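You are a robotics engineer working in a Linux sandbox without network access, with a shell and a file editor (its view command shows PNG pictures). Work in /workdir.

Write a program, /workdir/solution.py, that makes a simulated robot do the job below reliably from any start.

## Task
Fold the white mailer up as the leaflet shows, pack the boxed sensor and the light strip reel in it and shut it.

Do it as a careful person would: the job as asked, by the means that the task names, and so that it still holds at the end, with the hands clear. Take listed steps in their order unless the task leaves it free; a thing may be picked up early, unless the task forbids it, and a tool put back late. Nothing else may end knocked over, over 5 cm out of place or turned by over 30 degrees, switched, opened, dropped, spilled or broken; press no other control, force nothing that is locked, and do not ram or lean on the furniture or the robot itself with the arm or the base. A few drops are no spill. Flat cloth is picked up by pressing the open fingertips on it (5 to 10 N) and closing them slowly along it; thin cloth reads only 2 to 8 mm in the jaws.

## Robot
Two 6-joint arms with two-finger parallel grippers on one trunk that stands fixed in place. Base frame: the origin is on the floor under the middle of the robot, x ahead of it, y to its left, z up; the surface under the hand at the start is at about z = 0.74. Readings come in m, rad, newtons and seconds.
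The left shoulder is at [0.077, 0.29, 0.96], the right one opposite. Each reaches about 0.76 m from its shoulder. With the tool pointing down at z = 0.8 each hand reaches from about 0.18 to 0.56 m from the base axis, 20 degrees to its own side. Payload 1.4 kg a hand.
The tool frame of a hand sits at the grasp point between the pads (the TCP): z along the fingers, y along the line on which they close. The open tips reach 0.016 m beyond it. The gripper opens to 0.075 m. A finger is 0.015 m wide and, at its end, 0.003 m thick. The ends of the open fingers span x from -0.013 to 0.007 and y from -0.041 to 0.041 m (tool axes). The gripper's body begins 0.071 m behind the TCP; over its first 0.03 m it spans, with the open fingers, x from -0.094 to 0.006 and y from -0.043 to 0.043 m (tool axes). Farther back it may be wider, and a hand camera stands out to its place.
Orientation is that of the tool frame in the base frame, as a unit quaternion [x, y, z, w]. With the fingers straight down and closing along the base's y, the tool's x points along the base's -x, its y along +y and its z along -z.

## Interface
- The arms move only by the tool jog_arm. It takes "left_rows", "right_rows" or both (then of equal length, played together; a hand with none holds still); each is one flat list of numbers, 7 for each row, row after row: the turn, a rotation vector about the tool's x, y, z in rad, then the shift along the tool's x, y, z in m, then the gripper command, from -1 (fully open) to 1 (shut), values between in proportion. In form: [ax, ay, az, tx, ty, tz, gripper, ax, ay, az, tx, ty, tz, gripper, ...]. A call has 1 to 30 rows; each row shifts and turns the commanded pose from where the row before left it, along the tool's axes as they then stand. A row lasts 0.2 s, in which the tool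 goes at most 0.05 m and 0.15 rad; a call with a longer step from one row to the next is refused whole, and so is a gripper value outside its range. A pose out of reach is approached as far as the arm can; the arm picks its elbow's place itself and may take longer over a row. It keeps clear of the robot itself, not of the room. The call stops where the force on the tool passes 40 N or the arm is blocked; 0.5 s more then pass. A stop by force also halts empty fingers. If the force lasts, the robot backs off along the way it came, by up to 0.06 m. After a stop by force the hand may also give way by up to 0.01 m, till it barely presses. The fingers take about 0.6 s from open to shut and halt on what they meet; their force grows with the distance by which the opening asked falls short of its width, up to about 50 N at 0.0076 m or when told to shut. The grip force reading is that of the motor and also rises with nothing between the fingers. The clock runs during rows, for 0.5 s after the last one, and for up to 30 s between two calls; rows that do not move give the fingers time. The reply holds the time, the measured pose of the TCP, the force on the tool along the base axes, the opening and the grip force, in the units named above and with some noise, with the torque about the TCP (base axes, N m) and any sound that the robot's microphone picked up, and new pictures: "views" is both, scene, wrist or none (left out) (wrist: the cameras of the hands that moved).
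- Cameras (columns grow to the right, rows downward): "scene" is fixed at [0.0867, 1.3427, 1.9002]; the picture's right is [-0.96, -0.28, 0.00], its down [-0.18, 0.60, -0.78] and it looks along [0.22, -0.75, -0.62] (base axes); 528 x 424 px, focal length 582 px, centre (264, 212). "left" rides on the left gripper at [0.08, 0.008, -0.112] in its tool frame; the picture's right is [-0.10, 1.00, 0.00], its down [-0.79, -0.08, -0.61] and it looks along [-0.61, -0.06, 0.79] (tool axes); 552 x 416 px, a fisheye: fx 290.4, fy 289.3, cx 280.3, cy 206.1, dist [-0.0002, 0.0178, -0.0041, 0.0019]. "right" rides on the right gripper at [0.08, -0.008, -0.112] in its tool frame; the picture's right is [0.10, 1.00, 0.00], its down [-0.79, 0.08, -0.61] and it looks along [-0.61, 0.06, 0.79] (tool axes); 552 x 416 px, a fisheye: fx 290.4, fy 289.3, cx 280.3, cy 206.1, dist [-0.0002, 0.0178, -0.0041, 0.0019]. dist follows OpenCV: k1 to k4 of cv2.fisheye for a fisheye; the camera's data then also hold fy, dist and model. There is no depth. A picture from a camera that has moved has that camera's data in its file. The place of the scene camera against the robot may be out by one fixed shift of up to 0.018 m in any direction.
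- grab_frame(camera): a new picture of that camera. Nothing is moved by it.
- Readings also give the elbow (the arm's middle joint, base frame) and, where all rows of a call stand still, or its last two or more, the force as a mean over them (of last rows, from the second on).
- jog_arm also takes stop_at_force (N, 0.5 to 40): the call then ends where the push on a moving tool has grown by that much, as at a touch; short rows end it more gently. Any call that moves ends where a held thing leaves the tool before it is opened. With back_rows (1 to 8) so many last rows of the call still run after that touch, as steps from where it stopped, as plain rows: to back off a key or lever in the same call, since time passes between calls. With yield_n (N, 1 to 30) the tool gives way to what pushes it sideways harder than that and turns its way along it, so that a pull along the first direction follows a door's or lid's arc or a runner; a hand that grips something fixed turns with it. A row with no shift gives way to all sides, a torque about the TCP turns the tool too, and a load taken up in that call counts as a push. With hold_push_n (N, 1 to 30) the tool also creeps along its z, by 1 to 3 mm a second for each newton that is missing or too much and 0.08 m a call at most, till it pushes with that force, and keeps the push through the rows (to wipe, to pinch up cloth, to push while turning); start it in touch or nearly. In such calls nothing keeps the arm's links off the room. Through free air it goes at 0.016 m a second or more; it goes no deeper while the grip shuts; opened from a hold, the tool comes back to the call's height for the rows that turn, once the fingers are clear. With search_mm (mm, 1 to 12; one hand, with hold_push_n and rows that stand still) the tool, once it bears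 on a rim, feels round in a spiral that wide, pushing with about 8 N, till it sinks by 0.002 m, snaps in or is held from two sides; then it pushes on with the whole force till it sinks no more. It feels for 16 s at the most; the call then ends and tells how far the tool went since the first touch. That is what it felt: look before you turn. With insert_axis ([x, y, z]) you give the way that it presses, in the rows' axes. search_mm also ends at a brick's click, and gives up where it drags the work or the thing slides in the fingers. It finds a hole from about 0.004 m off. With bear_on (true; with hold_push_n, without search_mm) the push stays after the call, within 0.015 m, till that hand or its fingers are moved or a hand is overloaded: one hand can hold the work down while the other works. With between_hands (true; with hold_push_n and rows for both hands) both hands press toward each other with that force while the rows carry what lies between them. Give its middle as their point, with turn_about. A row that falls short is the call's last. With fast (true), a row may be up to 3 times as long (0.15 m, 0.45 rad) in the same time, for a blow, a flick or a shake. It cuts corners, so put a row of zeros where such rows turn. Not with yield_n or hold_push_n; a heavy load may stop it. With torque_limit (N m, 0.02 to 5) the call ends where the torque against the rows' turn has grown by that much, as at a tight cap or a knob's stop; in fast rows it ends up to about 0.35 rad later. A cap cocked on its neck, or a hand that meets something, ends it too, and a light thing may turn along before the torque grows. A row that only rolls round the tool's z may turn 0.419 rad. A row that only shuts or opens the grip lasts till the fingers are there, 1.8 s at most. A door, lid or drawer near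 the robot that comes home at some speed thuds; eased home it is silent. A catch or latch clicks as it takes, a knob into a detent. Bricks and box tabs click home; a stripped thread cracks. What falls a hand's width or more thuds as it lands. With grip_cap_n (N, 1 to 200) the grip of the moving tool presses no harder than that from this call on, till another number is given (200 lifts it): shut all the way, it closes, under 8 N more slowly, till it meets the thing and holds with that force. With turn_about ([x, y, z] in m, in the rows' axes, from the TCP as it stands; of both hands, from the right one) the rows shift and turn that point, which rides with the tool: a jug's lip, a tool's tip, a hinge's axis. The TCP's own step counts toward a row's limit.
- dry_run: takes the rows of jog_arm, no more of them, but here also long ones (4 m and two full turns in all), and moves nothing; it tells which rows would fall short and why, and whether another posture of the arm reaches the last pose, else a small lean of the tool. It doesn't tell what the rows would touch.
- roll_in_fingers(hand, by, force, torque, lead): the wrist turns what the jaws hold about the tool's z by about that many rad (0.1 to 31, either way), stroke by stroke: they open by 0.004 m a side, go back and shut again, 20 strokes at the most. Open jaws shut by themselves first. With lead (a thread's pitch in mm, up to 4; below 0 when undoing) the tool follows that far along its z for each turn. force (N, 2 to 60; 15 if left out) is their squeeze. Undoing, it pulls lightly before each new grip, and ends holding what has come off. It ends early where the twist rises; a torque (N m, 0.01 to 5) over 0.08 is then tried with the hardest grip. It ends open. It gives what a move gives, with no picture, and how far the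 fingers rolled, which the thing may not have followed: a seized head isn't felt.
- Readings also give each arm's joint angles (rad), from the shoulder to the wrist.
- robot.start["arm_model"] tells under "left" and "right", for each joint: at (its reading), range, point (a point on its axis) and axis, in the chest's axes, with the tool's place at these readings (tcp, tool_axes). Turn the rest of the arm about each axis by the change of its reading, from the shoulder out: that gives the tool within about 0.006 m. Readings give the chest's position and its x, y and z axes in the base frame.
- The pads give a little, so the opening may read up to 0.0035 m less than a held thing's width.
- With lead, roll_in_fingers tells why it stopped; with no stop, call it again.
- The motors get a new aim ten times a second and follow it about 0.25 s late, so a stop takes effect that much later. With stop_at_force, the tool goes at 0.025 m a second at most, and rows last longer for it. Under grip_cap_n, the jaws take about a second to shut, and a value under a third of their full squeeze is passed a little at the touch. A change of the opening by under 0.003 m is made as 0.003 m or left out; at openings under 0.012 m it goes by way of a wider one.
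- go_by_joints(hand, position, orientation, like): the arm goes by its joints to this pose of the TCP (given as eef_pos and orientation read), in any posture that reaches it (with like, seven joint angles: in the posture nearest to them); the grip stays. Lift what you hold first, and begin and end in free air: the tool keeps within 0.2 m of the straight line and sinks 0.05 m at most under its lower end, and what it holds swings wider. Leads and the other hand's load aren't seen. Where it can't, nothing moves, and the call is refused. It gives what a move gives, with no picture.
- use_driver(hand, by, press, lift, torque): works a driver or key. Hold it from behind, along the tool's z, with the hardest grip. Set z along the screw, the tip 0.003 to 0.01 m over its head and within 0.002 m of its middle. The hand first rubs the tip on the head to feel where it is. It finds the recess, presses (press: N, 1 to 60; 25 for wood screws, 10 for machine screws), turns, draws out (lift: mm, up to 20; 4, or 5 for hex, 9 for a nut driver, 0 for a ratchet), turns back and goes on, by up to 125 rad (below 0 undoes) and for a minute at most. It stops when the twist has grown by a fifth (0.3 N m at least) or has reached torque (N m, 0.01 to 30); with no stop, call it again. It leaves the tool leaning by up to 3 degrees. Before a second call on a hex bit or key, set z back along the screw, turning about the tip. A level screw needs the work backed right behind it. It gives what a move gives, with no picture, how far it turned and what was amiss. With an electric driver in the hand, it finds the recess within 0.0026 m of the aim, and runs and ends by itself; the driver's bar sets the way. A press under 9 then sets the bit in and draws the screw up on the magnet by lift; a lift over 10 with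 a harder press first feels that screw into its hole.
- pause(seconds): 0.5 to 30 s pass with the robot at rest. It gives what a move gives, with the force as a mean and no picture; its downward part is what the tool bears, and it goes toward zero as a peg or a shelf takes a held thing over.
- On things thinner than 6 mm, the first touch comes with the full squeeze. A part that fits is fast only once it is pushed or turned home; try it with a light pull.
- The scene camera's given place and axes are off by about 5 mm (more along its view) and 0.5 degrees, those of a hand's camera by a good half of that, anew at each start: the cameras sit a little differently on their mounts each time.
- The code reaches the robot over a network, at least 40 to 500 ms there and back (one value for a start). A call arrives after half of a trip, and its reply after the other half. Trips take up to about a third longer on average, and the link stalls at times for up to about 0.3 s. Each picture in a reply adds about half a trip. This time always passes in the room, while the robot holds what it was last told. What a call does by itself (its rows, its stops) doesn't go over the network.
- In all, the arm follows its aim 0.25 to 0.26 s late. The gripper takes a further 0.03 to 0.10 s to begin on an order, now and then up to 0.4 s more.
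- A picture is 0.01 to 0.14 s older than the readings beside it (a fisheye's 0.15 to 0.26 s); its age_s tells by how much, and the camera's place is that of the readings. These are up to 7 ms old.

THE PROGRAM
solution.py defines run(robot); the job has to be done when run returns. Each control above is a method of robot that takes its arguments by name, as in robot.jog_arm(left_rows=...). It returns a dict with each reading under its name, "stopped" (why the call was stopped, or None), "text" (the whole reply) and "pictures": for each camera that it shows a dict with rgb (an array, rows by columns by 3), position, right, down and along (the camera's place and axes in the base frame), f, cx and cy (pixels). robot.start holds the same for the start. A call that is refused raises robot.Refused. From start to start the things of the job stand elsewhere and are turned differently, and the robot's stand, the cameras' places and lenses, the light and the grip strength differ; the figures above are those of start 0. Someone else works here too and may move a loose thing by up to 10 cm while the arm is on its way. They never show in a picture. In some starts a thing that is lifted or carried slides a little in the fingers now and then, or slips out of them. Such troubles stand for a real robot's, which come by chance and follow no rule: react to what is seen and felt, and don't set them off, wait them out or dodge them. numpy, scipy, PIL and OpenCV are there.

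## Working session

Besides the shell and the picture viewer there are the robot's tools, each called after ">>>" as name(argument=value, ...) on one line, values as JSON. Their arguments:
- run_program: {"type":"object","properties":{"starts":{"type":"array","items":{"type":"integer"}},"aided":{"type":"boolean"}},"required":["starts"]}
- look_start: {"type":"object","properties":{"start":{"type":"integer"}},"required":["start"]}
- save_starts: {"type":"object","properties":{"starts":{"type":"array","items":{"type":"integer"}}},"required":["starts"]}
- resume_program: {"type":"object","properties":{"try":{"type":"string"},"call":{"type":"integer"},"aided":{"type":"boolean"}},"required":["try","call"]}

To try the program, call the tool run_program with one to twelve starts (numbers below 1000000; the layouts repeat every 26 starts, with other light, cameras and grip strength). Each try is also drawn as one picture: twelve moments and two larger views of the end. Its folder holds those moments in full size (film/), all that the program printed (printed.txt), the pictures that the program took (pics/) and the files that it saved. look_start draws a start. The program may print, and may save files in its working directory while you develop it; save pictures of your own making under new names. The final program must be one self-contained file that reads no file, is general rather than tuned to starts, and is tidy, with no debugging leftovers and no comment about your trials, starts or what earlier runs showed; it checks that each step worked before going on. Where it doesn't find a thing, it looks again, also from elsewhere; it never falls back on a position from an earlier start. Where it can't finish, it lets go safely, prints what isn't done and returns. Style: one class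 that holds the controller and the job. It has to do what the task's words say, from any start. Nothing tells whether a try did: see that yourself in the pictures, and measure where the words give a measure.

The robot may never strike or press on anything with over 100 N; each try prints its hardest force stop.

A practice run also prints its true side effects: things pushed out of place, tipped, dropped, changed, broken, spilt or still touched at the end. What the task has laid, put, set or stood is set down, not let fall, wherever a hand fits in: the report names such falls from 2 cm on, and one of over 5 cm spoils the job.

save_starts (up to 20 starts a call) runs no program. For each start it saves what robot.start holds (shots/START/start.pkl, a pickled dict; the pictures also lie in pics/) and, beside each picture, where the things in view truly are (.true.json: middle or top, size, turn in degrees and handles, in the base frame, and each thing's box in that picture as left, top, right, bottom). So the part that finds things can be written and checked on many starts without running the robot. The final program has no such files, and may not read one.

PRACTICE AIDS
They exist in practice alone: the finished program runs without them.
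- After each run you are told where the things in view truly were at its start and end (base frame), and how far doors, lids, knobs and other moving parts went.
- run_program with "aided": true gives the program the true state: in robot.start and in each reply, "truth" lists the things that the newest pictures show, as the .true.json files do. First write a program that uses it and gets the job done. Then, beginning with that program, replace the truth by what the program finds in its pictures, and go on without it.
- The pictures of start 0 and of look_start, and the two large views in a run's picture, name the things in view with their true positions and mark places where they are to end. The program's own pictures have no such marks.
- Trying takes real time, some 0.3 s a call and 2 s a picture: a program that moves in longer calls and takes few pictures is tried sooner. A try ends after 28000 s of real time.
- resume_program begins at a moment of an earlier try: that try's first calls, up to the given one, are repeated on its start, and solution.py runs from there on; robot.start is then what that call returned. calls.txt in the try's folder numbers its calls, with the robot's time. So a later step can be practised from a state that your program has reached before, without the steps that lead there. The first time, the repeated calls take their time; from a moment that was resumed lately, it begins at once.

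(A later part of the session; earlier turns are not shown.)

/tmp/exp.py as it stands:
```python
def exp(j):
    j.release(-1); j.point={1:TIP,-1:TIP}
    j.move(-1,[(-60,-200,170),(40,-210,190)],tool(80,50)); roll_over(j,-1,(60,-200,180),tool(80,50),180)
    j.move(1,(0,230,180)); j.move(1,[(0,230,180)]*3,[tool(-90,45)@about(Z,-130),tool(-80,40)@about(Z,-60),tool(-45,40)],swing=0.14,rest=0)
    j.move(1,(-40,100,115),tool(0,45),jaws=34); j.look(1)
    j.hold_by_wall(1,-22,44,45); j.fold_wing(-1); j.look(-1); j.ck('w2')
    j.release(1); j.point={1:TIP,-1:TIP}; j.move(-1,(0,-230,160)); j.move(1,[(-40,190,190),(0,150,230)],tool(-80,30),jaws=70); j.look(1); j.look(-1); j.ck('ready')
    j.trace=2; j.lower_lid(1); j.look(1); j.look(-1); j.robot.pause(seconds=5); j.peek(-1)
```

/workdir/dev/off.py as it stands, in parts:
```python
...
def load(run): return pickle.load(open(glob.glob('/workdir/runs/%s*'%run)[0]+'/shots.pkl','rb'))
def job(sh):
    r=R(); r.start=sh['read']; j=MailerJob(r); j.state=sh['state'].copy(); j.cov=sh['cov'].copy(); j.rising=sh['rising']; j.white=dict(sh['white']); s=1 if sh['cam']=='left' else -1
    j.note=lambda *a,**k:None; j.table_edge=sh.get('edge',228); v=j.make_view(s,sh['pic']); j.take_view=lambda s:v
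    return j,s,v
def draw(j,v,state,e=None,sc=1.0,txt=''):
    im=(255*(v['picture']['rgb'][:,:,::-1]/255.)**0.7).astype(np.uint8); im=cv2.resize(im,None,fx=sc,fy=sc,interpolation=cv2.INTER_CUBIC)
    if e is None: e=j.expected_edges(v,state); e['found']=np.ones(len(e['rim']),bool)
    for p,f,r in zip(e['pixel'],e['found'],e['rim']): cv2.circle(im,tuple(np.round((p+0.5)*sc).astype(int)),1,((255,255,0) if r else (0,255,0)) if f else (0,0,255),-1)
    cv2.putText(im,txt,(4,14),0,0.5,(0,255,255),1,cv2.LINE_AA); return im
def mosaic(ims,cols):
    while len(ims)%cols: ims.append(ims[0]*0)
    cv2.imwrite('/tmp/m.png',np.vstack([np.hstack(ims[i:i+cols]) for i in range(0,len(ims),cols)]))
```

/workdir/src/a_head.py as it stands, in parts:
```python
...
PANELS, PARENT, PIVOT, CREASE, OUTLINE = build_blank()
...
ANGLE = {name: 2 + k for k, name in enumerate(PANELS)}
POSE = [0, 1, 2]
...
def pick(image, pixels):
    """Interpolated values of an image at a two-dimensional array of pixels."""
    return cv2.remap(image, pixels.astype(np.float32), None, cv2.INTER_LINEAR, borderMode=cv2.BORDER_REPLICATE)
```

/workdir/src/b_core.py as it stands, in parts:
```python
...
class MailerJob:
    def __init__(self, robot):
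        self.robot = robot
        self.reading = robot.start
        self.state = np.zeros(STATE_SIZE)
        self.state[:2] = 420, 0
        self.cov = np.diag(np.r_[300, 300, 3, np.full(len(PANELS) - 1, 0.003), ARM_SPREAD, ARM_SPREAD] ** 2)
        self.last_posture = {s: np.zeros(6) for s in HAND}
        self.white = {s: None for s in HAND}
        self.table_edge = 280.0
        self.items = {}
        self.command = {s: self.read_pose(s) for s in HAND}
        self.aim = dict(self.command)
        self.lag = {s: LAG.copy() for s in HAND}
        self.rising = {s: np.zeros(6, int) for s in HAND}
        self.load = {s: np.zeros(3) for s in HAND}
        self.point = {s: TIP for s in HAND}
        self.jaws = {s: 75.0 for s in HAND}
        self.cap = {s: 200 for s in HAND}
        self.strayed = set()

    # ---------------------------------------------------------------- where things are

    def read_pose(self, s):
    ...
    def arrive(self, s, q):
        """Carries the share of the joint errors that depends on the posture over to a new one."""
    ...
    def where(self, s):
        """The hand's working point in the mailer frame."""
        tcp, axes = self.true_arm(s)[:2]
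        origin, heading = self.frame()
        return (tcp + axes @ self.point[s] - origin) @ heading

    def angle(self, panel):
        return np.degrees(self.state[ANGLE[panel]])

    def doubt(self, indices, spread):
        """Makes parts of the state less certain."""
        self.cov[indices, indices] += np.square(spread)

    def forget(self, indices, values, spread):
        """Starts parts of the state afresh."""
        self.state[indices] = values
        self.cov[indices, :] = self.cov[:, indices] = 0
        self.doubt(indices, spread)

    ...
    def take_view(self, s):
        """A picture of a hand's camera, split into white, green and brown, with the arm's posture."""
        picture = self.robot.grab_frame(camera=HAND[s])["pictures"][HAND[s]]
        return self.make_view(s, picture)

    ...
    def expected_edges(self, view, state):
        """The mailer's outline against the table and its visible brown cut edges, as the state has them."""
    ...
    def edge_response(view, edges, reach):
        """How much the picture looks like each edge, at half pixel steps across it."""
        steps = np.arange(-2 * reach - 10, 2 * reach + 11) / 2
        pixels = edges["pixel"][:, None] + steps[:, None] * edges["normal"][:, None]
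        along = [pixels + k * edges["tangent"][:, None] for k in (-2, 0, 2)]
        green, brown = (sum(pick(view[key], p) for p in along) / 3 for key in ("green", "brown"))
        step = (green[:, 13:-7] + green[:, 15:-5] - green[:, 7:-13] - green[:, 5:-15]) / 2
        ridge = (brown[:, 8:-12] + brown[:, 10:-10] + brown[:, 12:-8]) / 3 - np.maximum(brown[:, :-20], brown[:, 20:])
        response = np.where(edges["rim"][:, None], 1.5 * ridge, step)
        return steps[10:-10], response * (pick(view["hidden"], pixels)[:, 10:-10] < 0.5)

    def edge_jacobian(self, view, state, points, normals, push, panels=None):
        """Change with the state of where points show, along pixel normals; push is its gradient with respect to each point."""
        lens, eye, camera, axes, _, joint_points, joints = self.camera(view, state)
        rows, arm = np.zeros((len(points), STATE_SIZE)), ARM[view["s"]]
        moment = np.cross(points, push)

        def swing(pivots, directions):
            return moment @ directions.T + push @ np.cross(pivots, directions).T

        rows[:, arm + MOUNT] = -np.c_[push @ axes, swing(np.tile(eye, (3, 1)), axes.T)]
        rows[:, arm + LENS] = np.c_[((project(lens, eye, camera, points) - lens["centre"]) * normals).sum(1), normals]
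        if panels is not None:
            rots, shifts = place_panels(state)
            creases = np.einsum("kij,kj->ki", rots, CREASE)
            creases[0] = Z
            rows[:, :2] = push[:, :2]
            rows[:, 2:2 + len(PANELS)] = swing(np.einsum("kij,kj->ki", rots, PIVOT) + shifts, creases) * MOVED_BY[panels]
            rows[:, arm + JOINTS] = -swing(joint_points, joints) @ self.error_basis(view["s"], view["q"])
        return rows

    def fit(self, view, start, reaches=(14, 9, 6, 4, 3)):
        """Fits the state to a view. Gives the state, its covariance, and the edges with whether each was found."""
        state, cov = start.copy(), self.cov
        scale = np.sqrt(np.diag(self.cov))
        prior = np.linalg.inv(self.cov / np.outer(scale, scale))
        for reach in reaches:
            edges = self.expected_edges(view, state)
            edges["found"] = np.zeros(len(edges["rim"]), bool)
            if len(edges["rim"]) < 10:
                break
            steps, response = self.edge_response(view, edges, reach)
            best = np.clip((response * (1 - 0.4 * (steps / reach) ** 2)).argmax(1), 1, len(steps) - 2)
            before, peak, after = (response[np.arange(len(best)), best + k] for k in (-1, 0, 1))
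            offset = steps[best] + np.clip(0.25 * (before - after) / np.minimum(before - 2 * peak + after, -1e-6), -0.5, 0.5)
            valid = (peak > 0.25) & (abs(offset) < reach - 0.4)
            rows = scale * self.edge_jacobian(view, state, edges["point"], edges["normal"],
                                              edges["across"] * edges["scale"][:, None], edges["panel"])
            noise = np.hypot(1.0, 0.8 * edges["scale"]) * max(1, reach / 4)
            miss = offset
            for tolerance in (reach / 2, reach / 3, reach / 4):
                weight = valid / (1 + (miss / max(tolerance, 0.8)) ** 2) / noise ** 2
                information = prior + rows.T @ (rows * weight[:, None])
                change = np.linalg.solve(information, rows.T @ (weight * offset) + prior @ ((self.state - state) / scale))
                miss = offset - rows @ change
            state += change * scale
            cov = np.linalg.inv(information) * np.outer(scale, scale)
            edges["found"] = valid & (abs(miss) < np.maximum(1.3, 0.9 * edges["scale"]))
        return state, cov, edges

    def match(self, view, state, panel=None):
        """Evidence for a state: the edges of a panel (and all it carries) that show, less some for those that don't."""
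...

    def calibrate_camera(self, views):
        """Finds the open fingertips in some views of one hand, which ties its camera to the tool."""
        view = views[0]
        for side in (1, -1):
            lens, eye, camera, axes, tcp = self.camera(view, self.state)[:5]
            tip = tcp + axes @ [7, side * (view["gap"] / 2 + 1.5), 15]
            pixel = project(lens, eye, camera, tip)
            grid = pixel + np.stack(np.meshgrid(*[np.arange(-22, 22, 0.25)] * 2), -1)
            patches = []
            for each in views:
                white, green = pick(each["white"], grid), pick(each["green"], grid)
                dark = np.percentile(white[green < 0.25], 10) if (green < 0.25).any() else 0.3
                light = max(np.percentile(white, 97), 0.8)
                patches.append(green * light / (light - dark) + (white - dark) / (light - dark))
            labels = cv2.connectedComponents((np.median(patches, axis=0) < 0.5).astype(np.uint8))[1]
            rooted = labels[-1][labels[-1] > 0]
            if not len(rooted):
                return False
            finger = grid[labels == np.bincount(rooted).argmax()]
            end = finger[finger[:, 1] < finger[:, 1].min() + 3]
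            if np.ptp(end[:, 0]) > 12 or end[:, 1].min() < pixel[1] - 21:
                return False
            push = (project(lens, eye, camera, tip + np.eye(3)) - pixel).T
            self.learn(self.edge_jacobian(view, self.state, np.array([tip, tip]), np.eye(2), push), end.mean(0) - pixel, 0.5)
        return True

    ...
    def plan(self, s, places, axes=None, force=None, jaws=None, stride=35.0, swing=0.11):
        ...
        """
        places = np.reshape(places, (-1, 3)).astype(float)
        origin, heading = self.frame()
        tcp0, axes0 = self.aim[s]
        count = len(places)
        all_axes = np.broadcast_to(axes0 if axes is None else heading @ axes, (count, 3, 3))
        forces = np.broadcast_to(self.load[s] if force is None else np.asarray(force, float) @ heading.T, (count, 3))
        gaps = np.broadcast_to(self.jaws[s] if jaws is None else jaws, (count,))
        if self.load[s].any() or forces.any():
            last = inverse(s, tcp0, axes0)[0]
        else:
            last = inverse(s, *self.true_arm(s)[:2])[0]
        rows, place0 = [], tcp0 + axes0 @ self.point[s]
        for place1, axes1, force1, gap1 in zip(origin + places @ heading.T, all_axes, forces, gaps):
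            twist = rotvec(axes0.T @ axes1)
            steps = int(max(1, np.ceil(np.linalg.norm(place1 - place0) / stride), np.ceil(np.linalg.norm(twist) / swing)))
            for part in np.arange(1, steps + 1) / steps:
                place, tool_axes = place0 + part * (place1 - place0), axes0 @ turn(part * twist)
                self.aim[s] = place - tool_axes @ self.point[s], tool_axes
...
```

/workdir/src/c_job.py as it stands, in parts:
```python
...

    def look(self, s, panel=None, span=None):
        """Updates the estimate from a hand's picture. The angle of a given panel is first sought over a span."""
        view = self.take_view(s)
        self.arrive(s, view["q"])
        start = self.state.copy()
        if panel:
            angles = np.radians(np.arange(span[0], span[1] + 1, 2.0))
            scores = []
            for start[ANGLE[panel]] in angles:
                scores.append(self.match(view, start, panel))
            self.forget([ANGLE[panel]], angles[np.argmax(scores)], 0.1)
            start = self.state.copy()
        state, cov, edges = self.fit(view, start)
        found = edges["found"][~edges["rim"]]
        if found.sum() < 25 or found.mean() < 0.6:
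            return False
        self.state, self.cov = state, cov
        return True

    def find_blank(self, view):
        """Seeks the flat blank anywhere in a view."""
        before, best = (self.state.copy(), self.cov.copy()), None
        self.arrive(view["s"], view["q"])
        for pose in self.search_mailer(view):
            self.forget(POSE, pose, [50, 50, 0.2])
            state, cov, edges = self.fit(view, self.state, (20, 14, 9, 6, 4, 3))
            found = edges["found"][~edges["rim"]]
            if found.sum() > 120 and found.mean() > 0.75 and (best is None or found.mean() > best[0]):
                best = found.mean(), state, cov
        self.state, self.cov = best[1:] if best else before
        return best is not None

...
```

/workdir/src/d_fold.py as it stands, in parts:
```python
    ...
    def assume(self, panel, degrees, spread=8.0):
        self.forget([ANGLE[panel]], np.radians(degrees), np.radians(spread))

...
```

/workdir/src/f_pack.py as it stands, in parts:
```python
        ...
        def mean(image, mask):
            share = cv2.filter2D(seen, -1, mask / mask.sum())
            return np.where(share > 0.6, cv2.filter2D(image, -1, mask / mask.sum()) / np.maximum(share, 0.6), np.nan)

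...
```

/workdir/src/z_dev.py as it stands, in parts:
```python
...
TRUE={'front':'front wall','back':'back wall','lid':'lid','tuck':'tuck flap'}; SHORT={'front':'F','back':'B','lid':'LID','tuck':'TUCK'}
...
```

View /tmp/m.png

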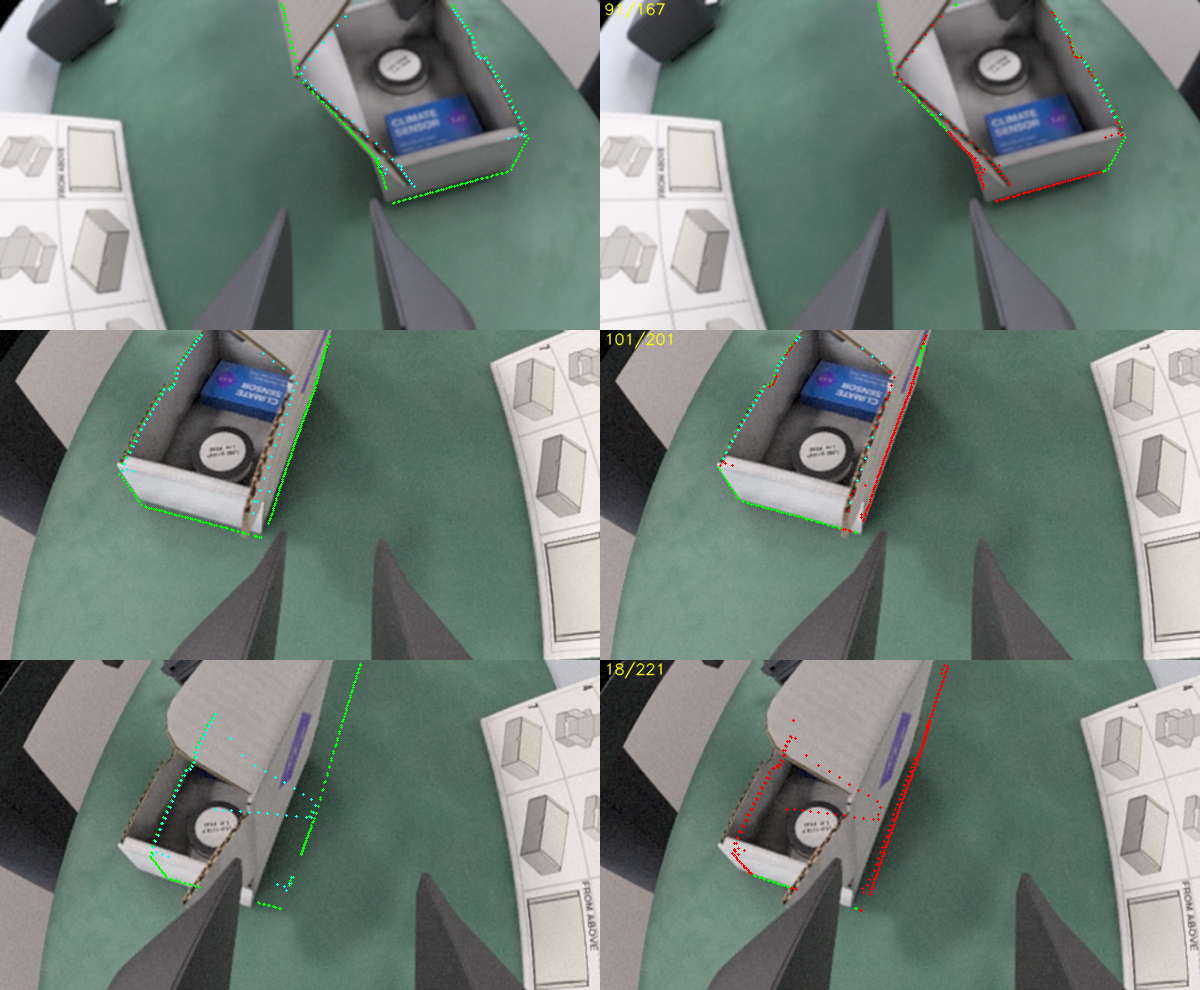

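```bash
cd /workdir; cat > /tmp/t.py <<'E'
exec(open('/workdir/dev/off.py').read())
np.set_printoptions(precision=2)
for run,i in(('077',0),('078',1)):
    j,s,v=job(load(run)[i]); st,cov,e=j.fit(v,j.state)
    bad=np.flatnonzero(~e['found']&~e['rim'])[::12]
    for k in bad:
        px=(e['pixel'][k]+np.arange(-6,7,2)[:,None]*e['normal'][k])[None]
        print(e['pixel'][k].round(),PANELS[e['panel'][k]],'g',pick(v['green'],px)[0],'w',pick(v['white'],px)[0][[0,2,4,6]],'b',pick(v['brown'],px)[0][[0,2,4,6]])
E
python3 /tmp/t.py; ls runs/*/shots.pkl | tail -22 | xargs -n1 dirname | xargs -n1 basename | tr '\n' ' '
```

```text
[415. 143.] floor g [0.22 0.23 0.26 0.35 0.43 0.48 0.53] w [0.19 0.11 0.01 0.02] b [0.04 0.04 0.01 0.  ]
[362. 157.] floor g [0.21 0.22 0.21 0.24 0.32 0.38 0.4 ] w [ 0.19  0.14 -0.04 -0.05] b [0.04 0.03 0.02 0.03]
[312. 135.] back g [0.16 0.16 0.14 0.17 0.25 0.32 0.37] w [ 0.35  0.33  0.07 -0.02] b [0.26 0.16 0.05 0.02]
[289. 109.] lid g [-0.01  0.05  0.17  0.28  0.44  0.5   0.54] w [ 0.1   0.27  0.   -0.04] b [0.27 0.23 0.06 0.01]
[343. 163.] ('outer', 1) g [0.18 0.18 0.19 0.24 0.34 0.39 0.47] w [ 0.2   0.15 -0.05 -0.06] b [0.06 0.04 0.02 0.03]
[395. 148.] ('outer', 1) g [0.22 0.21 0.18 0.22 0.31 0.37 0.47] w [ 0.19  0.15 -0.05 -0.02] b [0.03 0.02 0.02 0.  ]
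[304. 124.] ('wing', 1) g [0.05 0.14 0.19 0.21 0.28 0.38 0.41] w [ 0.1   0.33  0.04 -0.03] b [0.38 0.27 0.07 0.02]
[259.  44.] floor g [-0.46 -0.91 -0.4  -0.    0.09  0.23  0.4 ] w [0.89 0.85 0.42 0.01] b [-0.23 -0.21  0.17  0.05]
[247.  77.] floor g [0.11 0.14 0.15 0.1  0.18 0.24 0.31] w [ 0.47  0.43  0.33 -0.05] b [0.18 0.16 0.12 0.04]
[233. 117.] floor g [0.12 0.18 0.14 0.08 0.14 0.22 0.31] w [ 0.46  0.41  0.27 -0.03] b [0.18 0.17 0.1  0.03]
[202. 165.] floor g [ 0.03 -0.02 -0.    0.09  0.22  0.28  0.45] w [0.17 0.28 0.19 0.18] b [0.5  0.42 0.38 0.21]
[225. 138.] back g [0.13 0.11 0.11 0.12 0.14 0.22 0.32] w [ 0.44  0.44  0.25 -0.03] b [0.22 0.17 0.08 0.02]
[241.  94.] back g [0.12 0.15 0.15 0.11 0.14 0.23 0.34] w [ 0.46  0.44  0.32 -0.05] b [0.21 0.17 0.1  0.04]
[254.  59.] back g [0.11 0.17 0.11 0.09 0.19 0.25 0.27] w [0.49 0.44 0.33 0.02] b [0.18 0.17 0.15 0.02]
[262.  36.] ('back ear', 1) g [-0.4  -0.72 -0.3   0.08  0.18  0.36  0.51] w [0.82 0.78 0.38 0.01] b [-0.17 -0.12  0.17  0.04]
[217. 155.] ('outer', -1) g [0.14 0.12 0.06 0.08 0.06 0.16 0.22] w [0.45 0.92 0.53 0.05] b [ 0.21 -0.    0.03  0.03]
057_start11 058_start11 059_start11 060_start11 061_start11 062_start11 063_start11 064_start11 065_start11 066_start11 067_start11 068_start11 069_start11 070_start11 071_start11 072_start11 073_start11 074_start11 075_start11 076_start11 077_start11 078_start11 
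```

```bash
cd /workdir; python3 - <<'E'
p='/workdir/src/b_core.py'; s=open(p).read()
a=s.index('        green, brown = (sum(pick'); b=s.index('    def edge_jacobian')
s=s[:a]+'''        green, brown, white = (sum(pick(view[key], p) for p in along) / 3 for key in ("green", "brown", "white"))
        card = white + 0.7 * brown

        def at(profile, *shifts):
            return sum(profile[:, 10 + k:profile.shape[1] - 10 + k] for k in shifts) / len(shifts)

        table = at(green, 7, 10) / np.maximum(at(green, 7, 10) + at(card, 7, 10), 0.15)
        shaded = (at(card, -3, -5) - at(card, 3, 5)) / (np.maximum(at(card, -4), at(card, -9)) + 0.1).clip(0.25)
        step = np.maximum(at(green, 3, 5) - at(green, -3, -5), 0.6 * shaded * np.clip(4 * table - 2, 0, 1))
        ridge = at(brown, -2, 0, 2) - np.maximum(at(brown, -10), at(brown, 10))
        response = np.where(edges["rim"][:, None], 1.5 * ridge, step)
        return steps[10:-10], response * (pick(view["hidden"], pixels)[:, 10:-10] < 0.5)

'''+s[b:]
s=s.replace('''    def calibrate_camera(self, views):''','''    def likely_shifts(self, view, reach=40):
        """The changes of the mailer's pose by which most edges fall on something like them, best first."""
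        edges = self.expected_edges(view, self.state)
        if len(edges["rim"]) < 10:
            return []
        rows = self.edge_jacobian(view, self.state, edges["point"], edges["normal"], edges["across"] * edges["scale"][:, None], edges["panel"])
        response = cv2.dilate(np.clip(self.edge_response(view, edges, reach)[1] / 0.5, 0, 1).astype(np.float32), np.ones((1, 9)))
        shifts = np.mgrid[-30:31:3, -30:31:3, -0.18:0.19:0.03].reshape(3, -1).T
        offsets = np.clip(np.round(2 * (shifts @ rows[:, POSE].T + reach)), 0, 4 * reach).astype(int)
        score = response[np.arange(len(rows)), offsets].mean(1) - 0.0015 * np.linalg.norm(shifts * [1, 1, 150], axis=1)
        best = shifts[score.argmax()]
        return [best, shifts[np.where(np.linalg.norm((shifts - best) * [1, 1, 150], axis=1) > 12, score, -1).argmax()]]

    def calibrate_camera(self, views):''')
s=s.replace('''        """Fits the state to a view. Gives the state, its covariance, and the edges with whether each was found."""
        state, cov = start.copy(), self.cov''','''        """Fits the state to a view. Gives the state, its covariance, and the edges with whether each was found."""
        state, cov = start.copy(), self.cov''')
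s=s.replace("        self.strayed = set()\n\n    # ---","        self.strayed = set()\n        self.touched = False\n\n    # ---",1)
s=s.replace("        if self.load[s].any() or forces.any():\n            last =","        if self.load[s].any() or forces.any():\n            self.touched = True\n            last =",1)
open(p,'w').write(s)
p='/workdir/src/c_job.py'; s=open(p).read()
a=s.index('    def look('); b=s.index('    def find_blank')
s=s[:a]+'''    def seek_angle(self, view, panel, span):
        """Tries a panel at all angles of a span and takes the one that shows best. Tells whether any does."""
        angles, state, scores = np.radians(np.arange(span[0], span[1] + 1, 2.5)), self.state.copy(), []
        for state[ANGLE[panel]] in angles:
            scores.append(self.match(view, state, panel))
        if max(scores) > 3:
            self.forget([ANGLE[panel]], angles[np.argmax(scores)], 0.08)
        return max(scores) > 3

    def refit(self, view):
        """Fits the state to a view, from where it is and from the likely shifts. Tells whether enough edges were found."""
        state, cov, best = self.state.copy(), self.cov.copy(), None
        for shift in [np.zeros(3)] + self.likely_shifts(view):
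            self.state, self.cov = state.copy(), cov.copy()
            if shift.any():
                if best and np.linalg.norm((best[1][POSE] - state[POSE] - shift) * [1, 1, 150]) < 7:
                    break
                self.state[POSE] += shift
                self.doubt(POSE, [6, 6, 0.05])
            fitted, spread, edges = self.fit(view, self.state, (8, 5, 4, 3) if shift.any() else (14, 9, 6, 4, 3))
            score = edges["found"].sum() - 0.3 * (~edges["found"]).sum() - 8 * shift.any()
            if best is None or score > best[0]:
                best = score, fitted, spread, edges
        found, outline = best[3]["found"], ~best[3]["rim"]
        self.seen = best[3]
        good = found.sum() >= 35 and found[outline].sum() > 0.55 * outline.sum()
        self.state, self.cov = best[1:3] if good else (state, cov)
        return good

    def look(self, s, spans={}):
        """Updates the estimate from a hand's picture. The angles of some panels are sought over spans of degrees.

        Tells whether the mailer and those panels were seen.
        """
        view = self.take_view(s)
        self.arrive(s, view["q"])
        if self.touched:
            self.doubt(POSE, [4, 4, 0.04])
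            bent = 3 + np.flatnonzero(abs(self.state[3:2 + len(PANELS)]) > 0.05)
            self.doubt(bent, 0.015)
        good = self.refit(view)
        if spans:
            shown = [self.seek_angle(view, panel, span) for panel, span in spans.items()]
            good = self.refit(view) and all(shown)
        self.touched &= not good
        return good

'''+s[b:]
open(p,'w').write(s)
E
cat > /tmp/t.py <<'E'
exec(open('/workdir/dev/off.py').read())
rng=np.random.default_rng(0); fails=[]; n=0; t0=time.time()
for run in sys.argv[1:]:
    for i,sh in enumerate(load(run)):
        if sh['cam']=='scene' or 'state' not in sh or 'white mailer' not in sh['truth']: continue
        j,s,v=job(sh); m=sh['truth']['white mailer']; tp=np.array([m['centre'][0]*1000,m['centre'][1]*1000,np.radians((m['yaw']+270)%360-180)])
        if abs(tp[0]-j.state[0])>40: continue
        for p,nm in TRUE.items():
            if nm in sh['truth']: j.state[ANGLE[p]]=np.radians(sh['truth'][nm]['now'])
        true=j.state.copy(); c0=j.cov.copy(); out=[]
        for k in range(3):
            j.state=true.copy(); j.cov=c0.copy(); j.touched=True; j.last_posture[s]=v['q']
            if k:
                j.state[POSE]=tp+rng.uniform(-1,1,3)*[15,15,0.1]
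                for p in PANELS[1:]:
                    if abs(j.angle(p))>10 and not 84<j.angle(p)<97: j.assume(p,j.angle(p)+rng.normal()*4,8)
            else: j.state[POSE]=tp
            ok=j.look(s); e=j.seen; out.append((ok,j.state[POSE]-tp,np.degrees(abs(j.state-true)[3:2+len(PANELS)]).max(),e['found'][~e['rim']].sum(),(~e['rim']).sum(),e['found'][e['rim']].sum(),e['rim'].sum()))
            if k==0: im=draw(j,v,j.state,e,0.8,'%s/%d %d/%d'%(run,i,out[0][3],out[0][4]))
        n+=1; dev=max(np.linalg.norm((o[1]-out[0][1])*[1,1,100]) for o in out)
        if not all(o[0] for o in out) or dev>4:
            print(run,i,sh['cam'][0],[int(o[0]) for o in out],'dev %.0f'%dev,out[0][1]*[1,1,57],'ang',[int(o[2]) for o in out],'%d/%d rim %d/%d'%out[0][3:]); fails.append(im)
print(n,len(fails),time.time()-t0)
if fails: mosaic(fails[:12],3)
E
python3 /tmp/t.py 067 068 069 070 074 075 076 078
```

```text
067 4 l [0, 0, 0] dev 10 [0. 0. 0.] ang [0, 2, 5] 18/85 rim 0/16
067 6 l [0, 1, 1] dev 9 [0. 0. 0.] ang [0, 5, 5] 76/142 rim 0/19
069 7 l [1, 0, 1] dev 20 [1.1 1.4 0.7] ang [1, 12, 4] 35/57 rim 5/10
069 10 r [0, 0, 0] dev 17 [0. 0. 0.] ang [0, 11, 5] 19/74 rim 6/48
069 13 r [0, 0, 0] dev 15 [0. 0. 0.] ang [0, 3, 1] 16/23 rim 5/7
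069 16 l [1, 1, 1] dev 25 [-5.7 12.5 -0.1] ang [1, 5, 9] 73/99 rim 12/42
070 4 l [1, 0, 1] dev 20 [ 1.   2.8 -0.2] ang [0, 4, 3] 86/90 rim 8/29
070 7 l [1, 1, 1] dev 4 [1.  3.9 0.2] ang [0, 6, 6] 93/94 rim 9/27
075 2 l [1, 1, 1] dev 7 [0.3 8.9 1. ] ang [0, 3, 2] 45/48 rim 0/39
075 3 l [0, 0, 0] dev 11 [0. 0. 0.] ang [0, 2, 5] 10/10 rim 0/25
075 8 r [0, 0, 0] dev 20 [0. 0. 0.] ang [0, 9, 4] 0/0 rim 0/9
075 9 r [0, 0, 0] dev 16 [0. 0. 0.] ang [0, 0, 9] 0/0 rim 0/0
076 2 r [1, 1, 1] dev 19 [ 4.5  4.8 -0.1] ang [0, 0, 3] 104/117 rim 9/15
078 5 r [1, 1, 1] dev 6 [-10.    7.6   1.7] ang [8, 5, 6] 115/202 rim 16/52
078 6 r [1, 0, 1] dev 10 [ 0.1  7.2 -0.2] ang [0, 3, 3] 186/193 rim 24/46
078 15 l [1, 1, 1] dev 7 [ 0.8 11.8  0.4] ang [4, 4, 4] 168/182 rim 10/37
92 16 22.423810482025146
```

View /tmp/m.png

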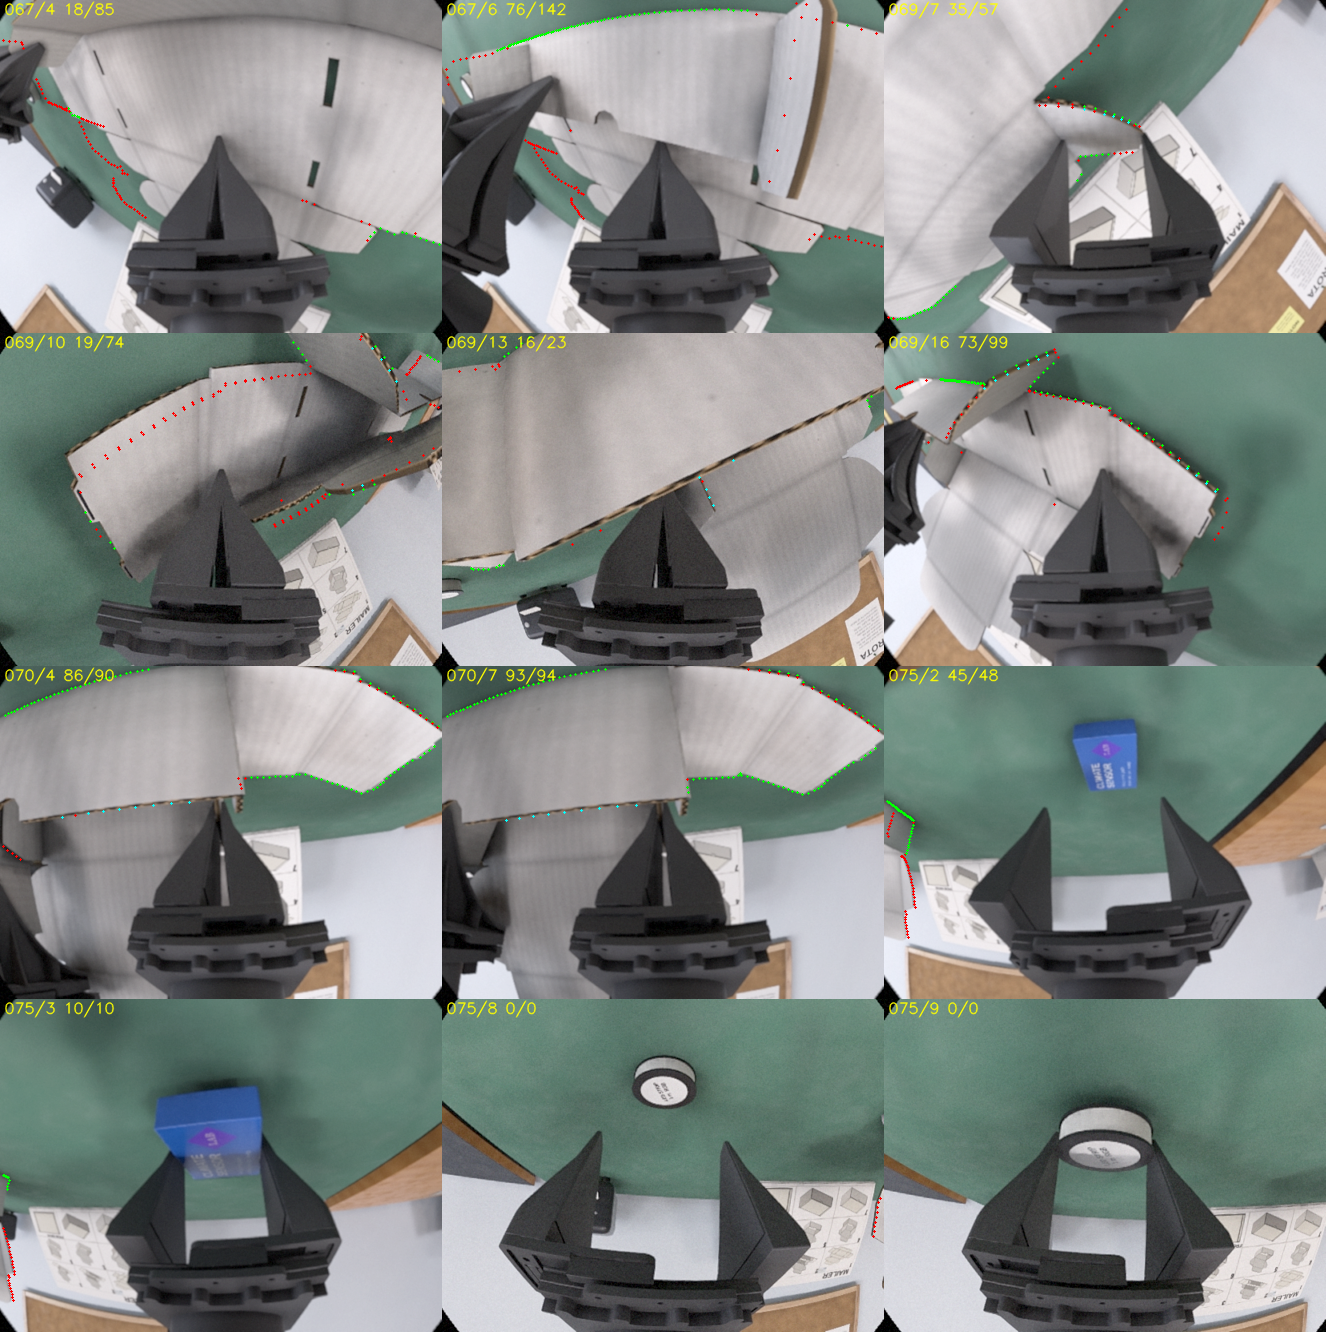

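```bash
cd /workdir; ls; wc -l src/*.py dev/*.py; cat dev/mk.sh
```

```text
ck
dev
pics
runs
shots
solution.py
src
start0
   222 src/a_head.py
   449 src/b_core.py
   222 src/c_job.py
   239 src/d_fold.py
    95 src/e_lid.py
   167 src/f_pack.py
    75 src/z_dev.py
    50 dev/base0.py
   167 dev/base1.py
    22 dev/cal1.py
    24 dev/cal2.py
    38 dev/cam.py
    54 dev/flat.py
    15 dev/items.py
    37 dev/kin.py
    20 dev/kin0.py
     9 dev/lag.py
    21 dev/layouts.py
    43 dev/lib.py
    77 dev/mock.py
    18 dev/off.py
    12 dev/stiff.py
    18 dev/t1.py
    14 dev/titems.py
    17 dev/view.py
    10 dev/zoom.py
  2135 total
#!/bin/bash
cd /workdir; cat - > /tmp/exp.py; cat src/a_head.py src/b_core.py src/c_job.py src/d_fold.py src/e_lid.py src/f_pack.py src/z_dev.py dev/lib.py /tmp/exp.py > solution.py; python3 dev/mock.py "$@"
```

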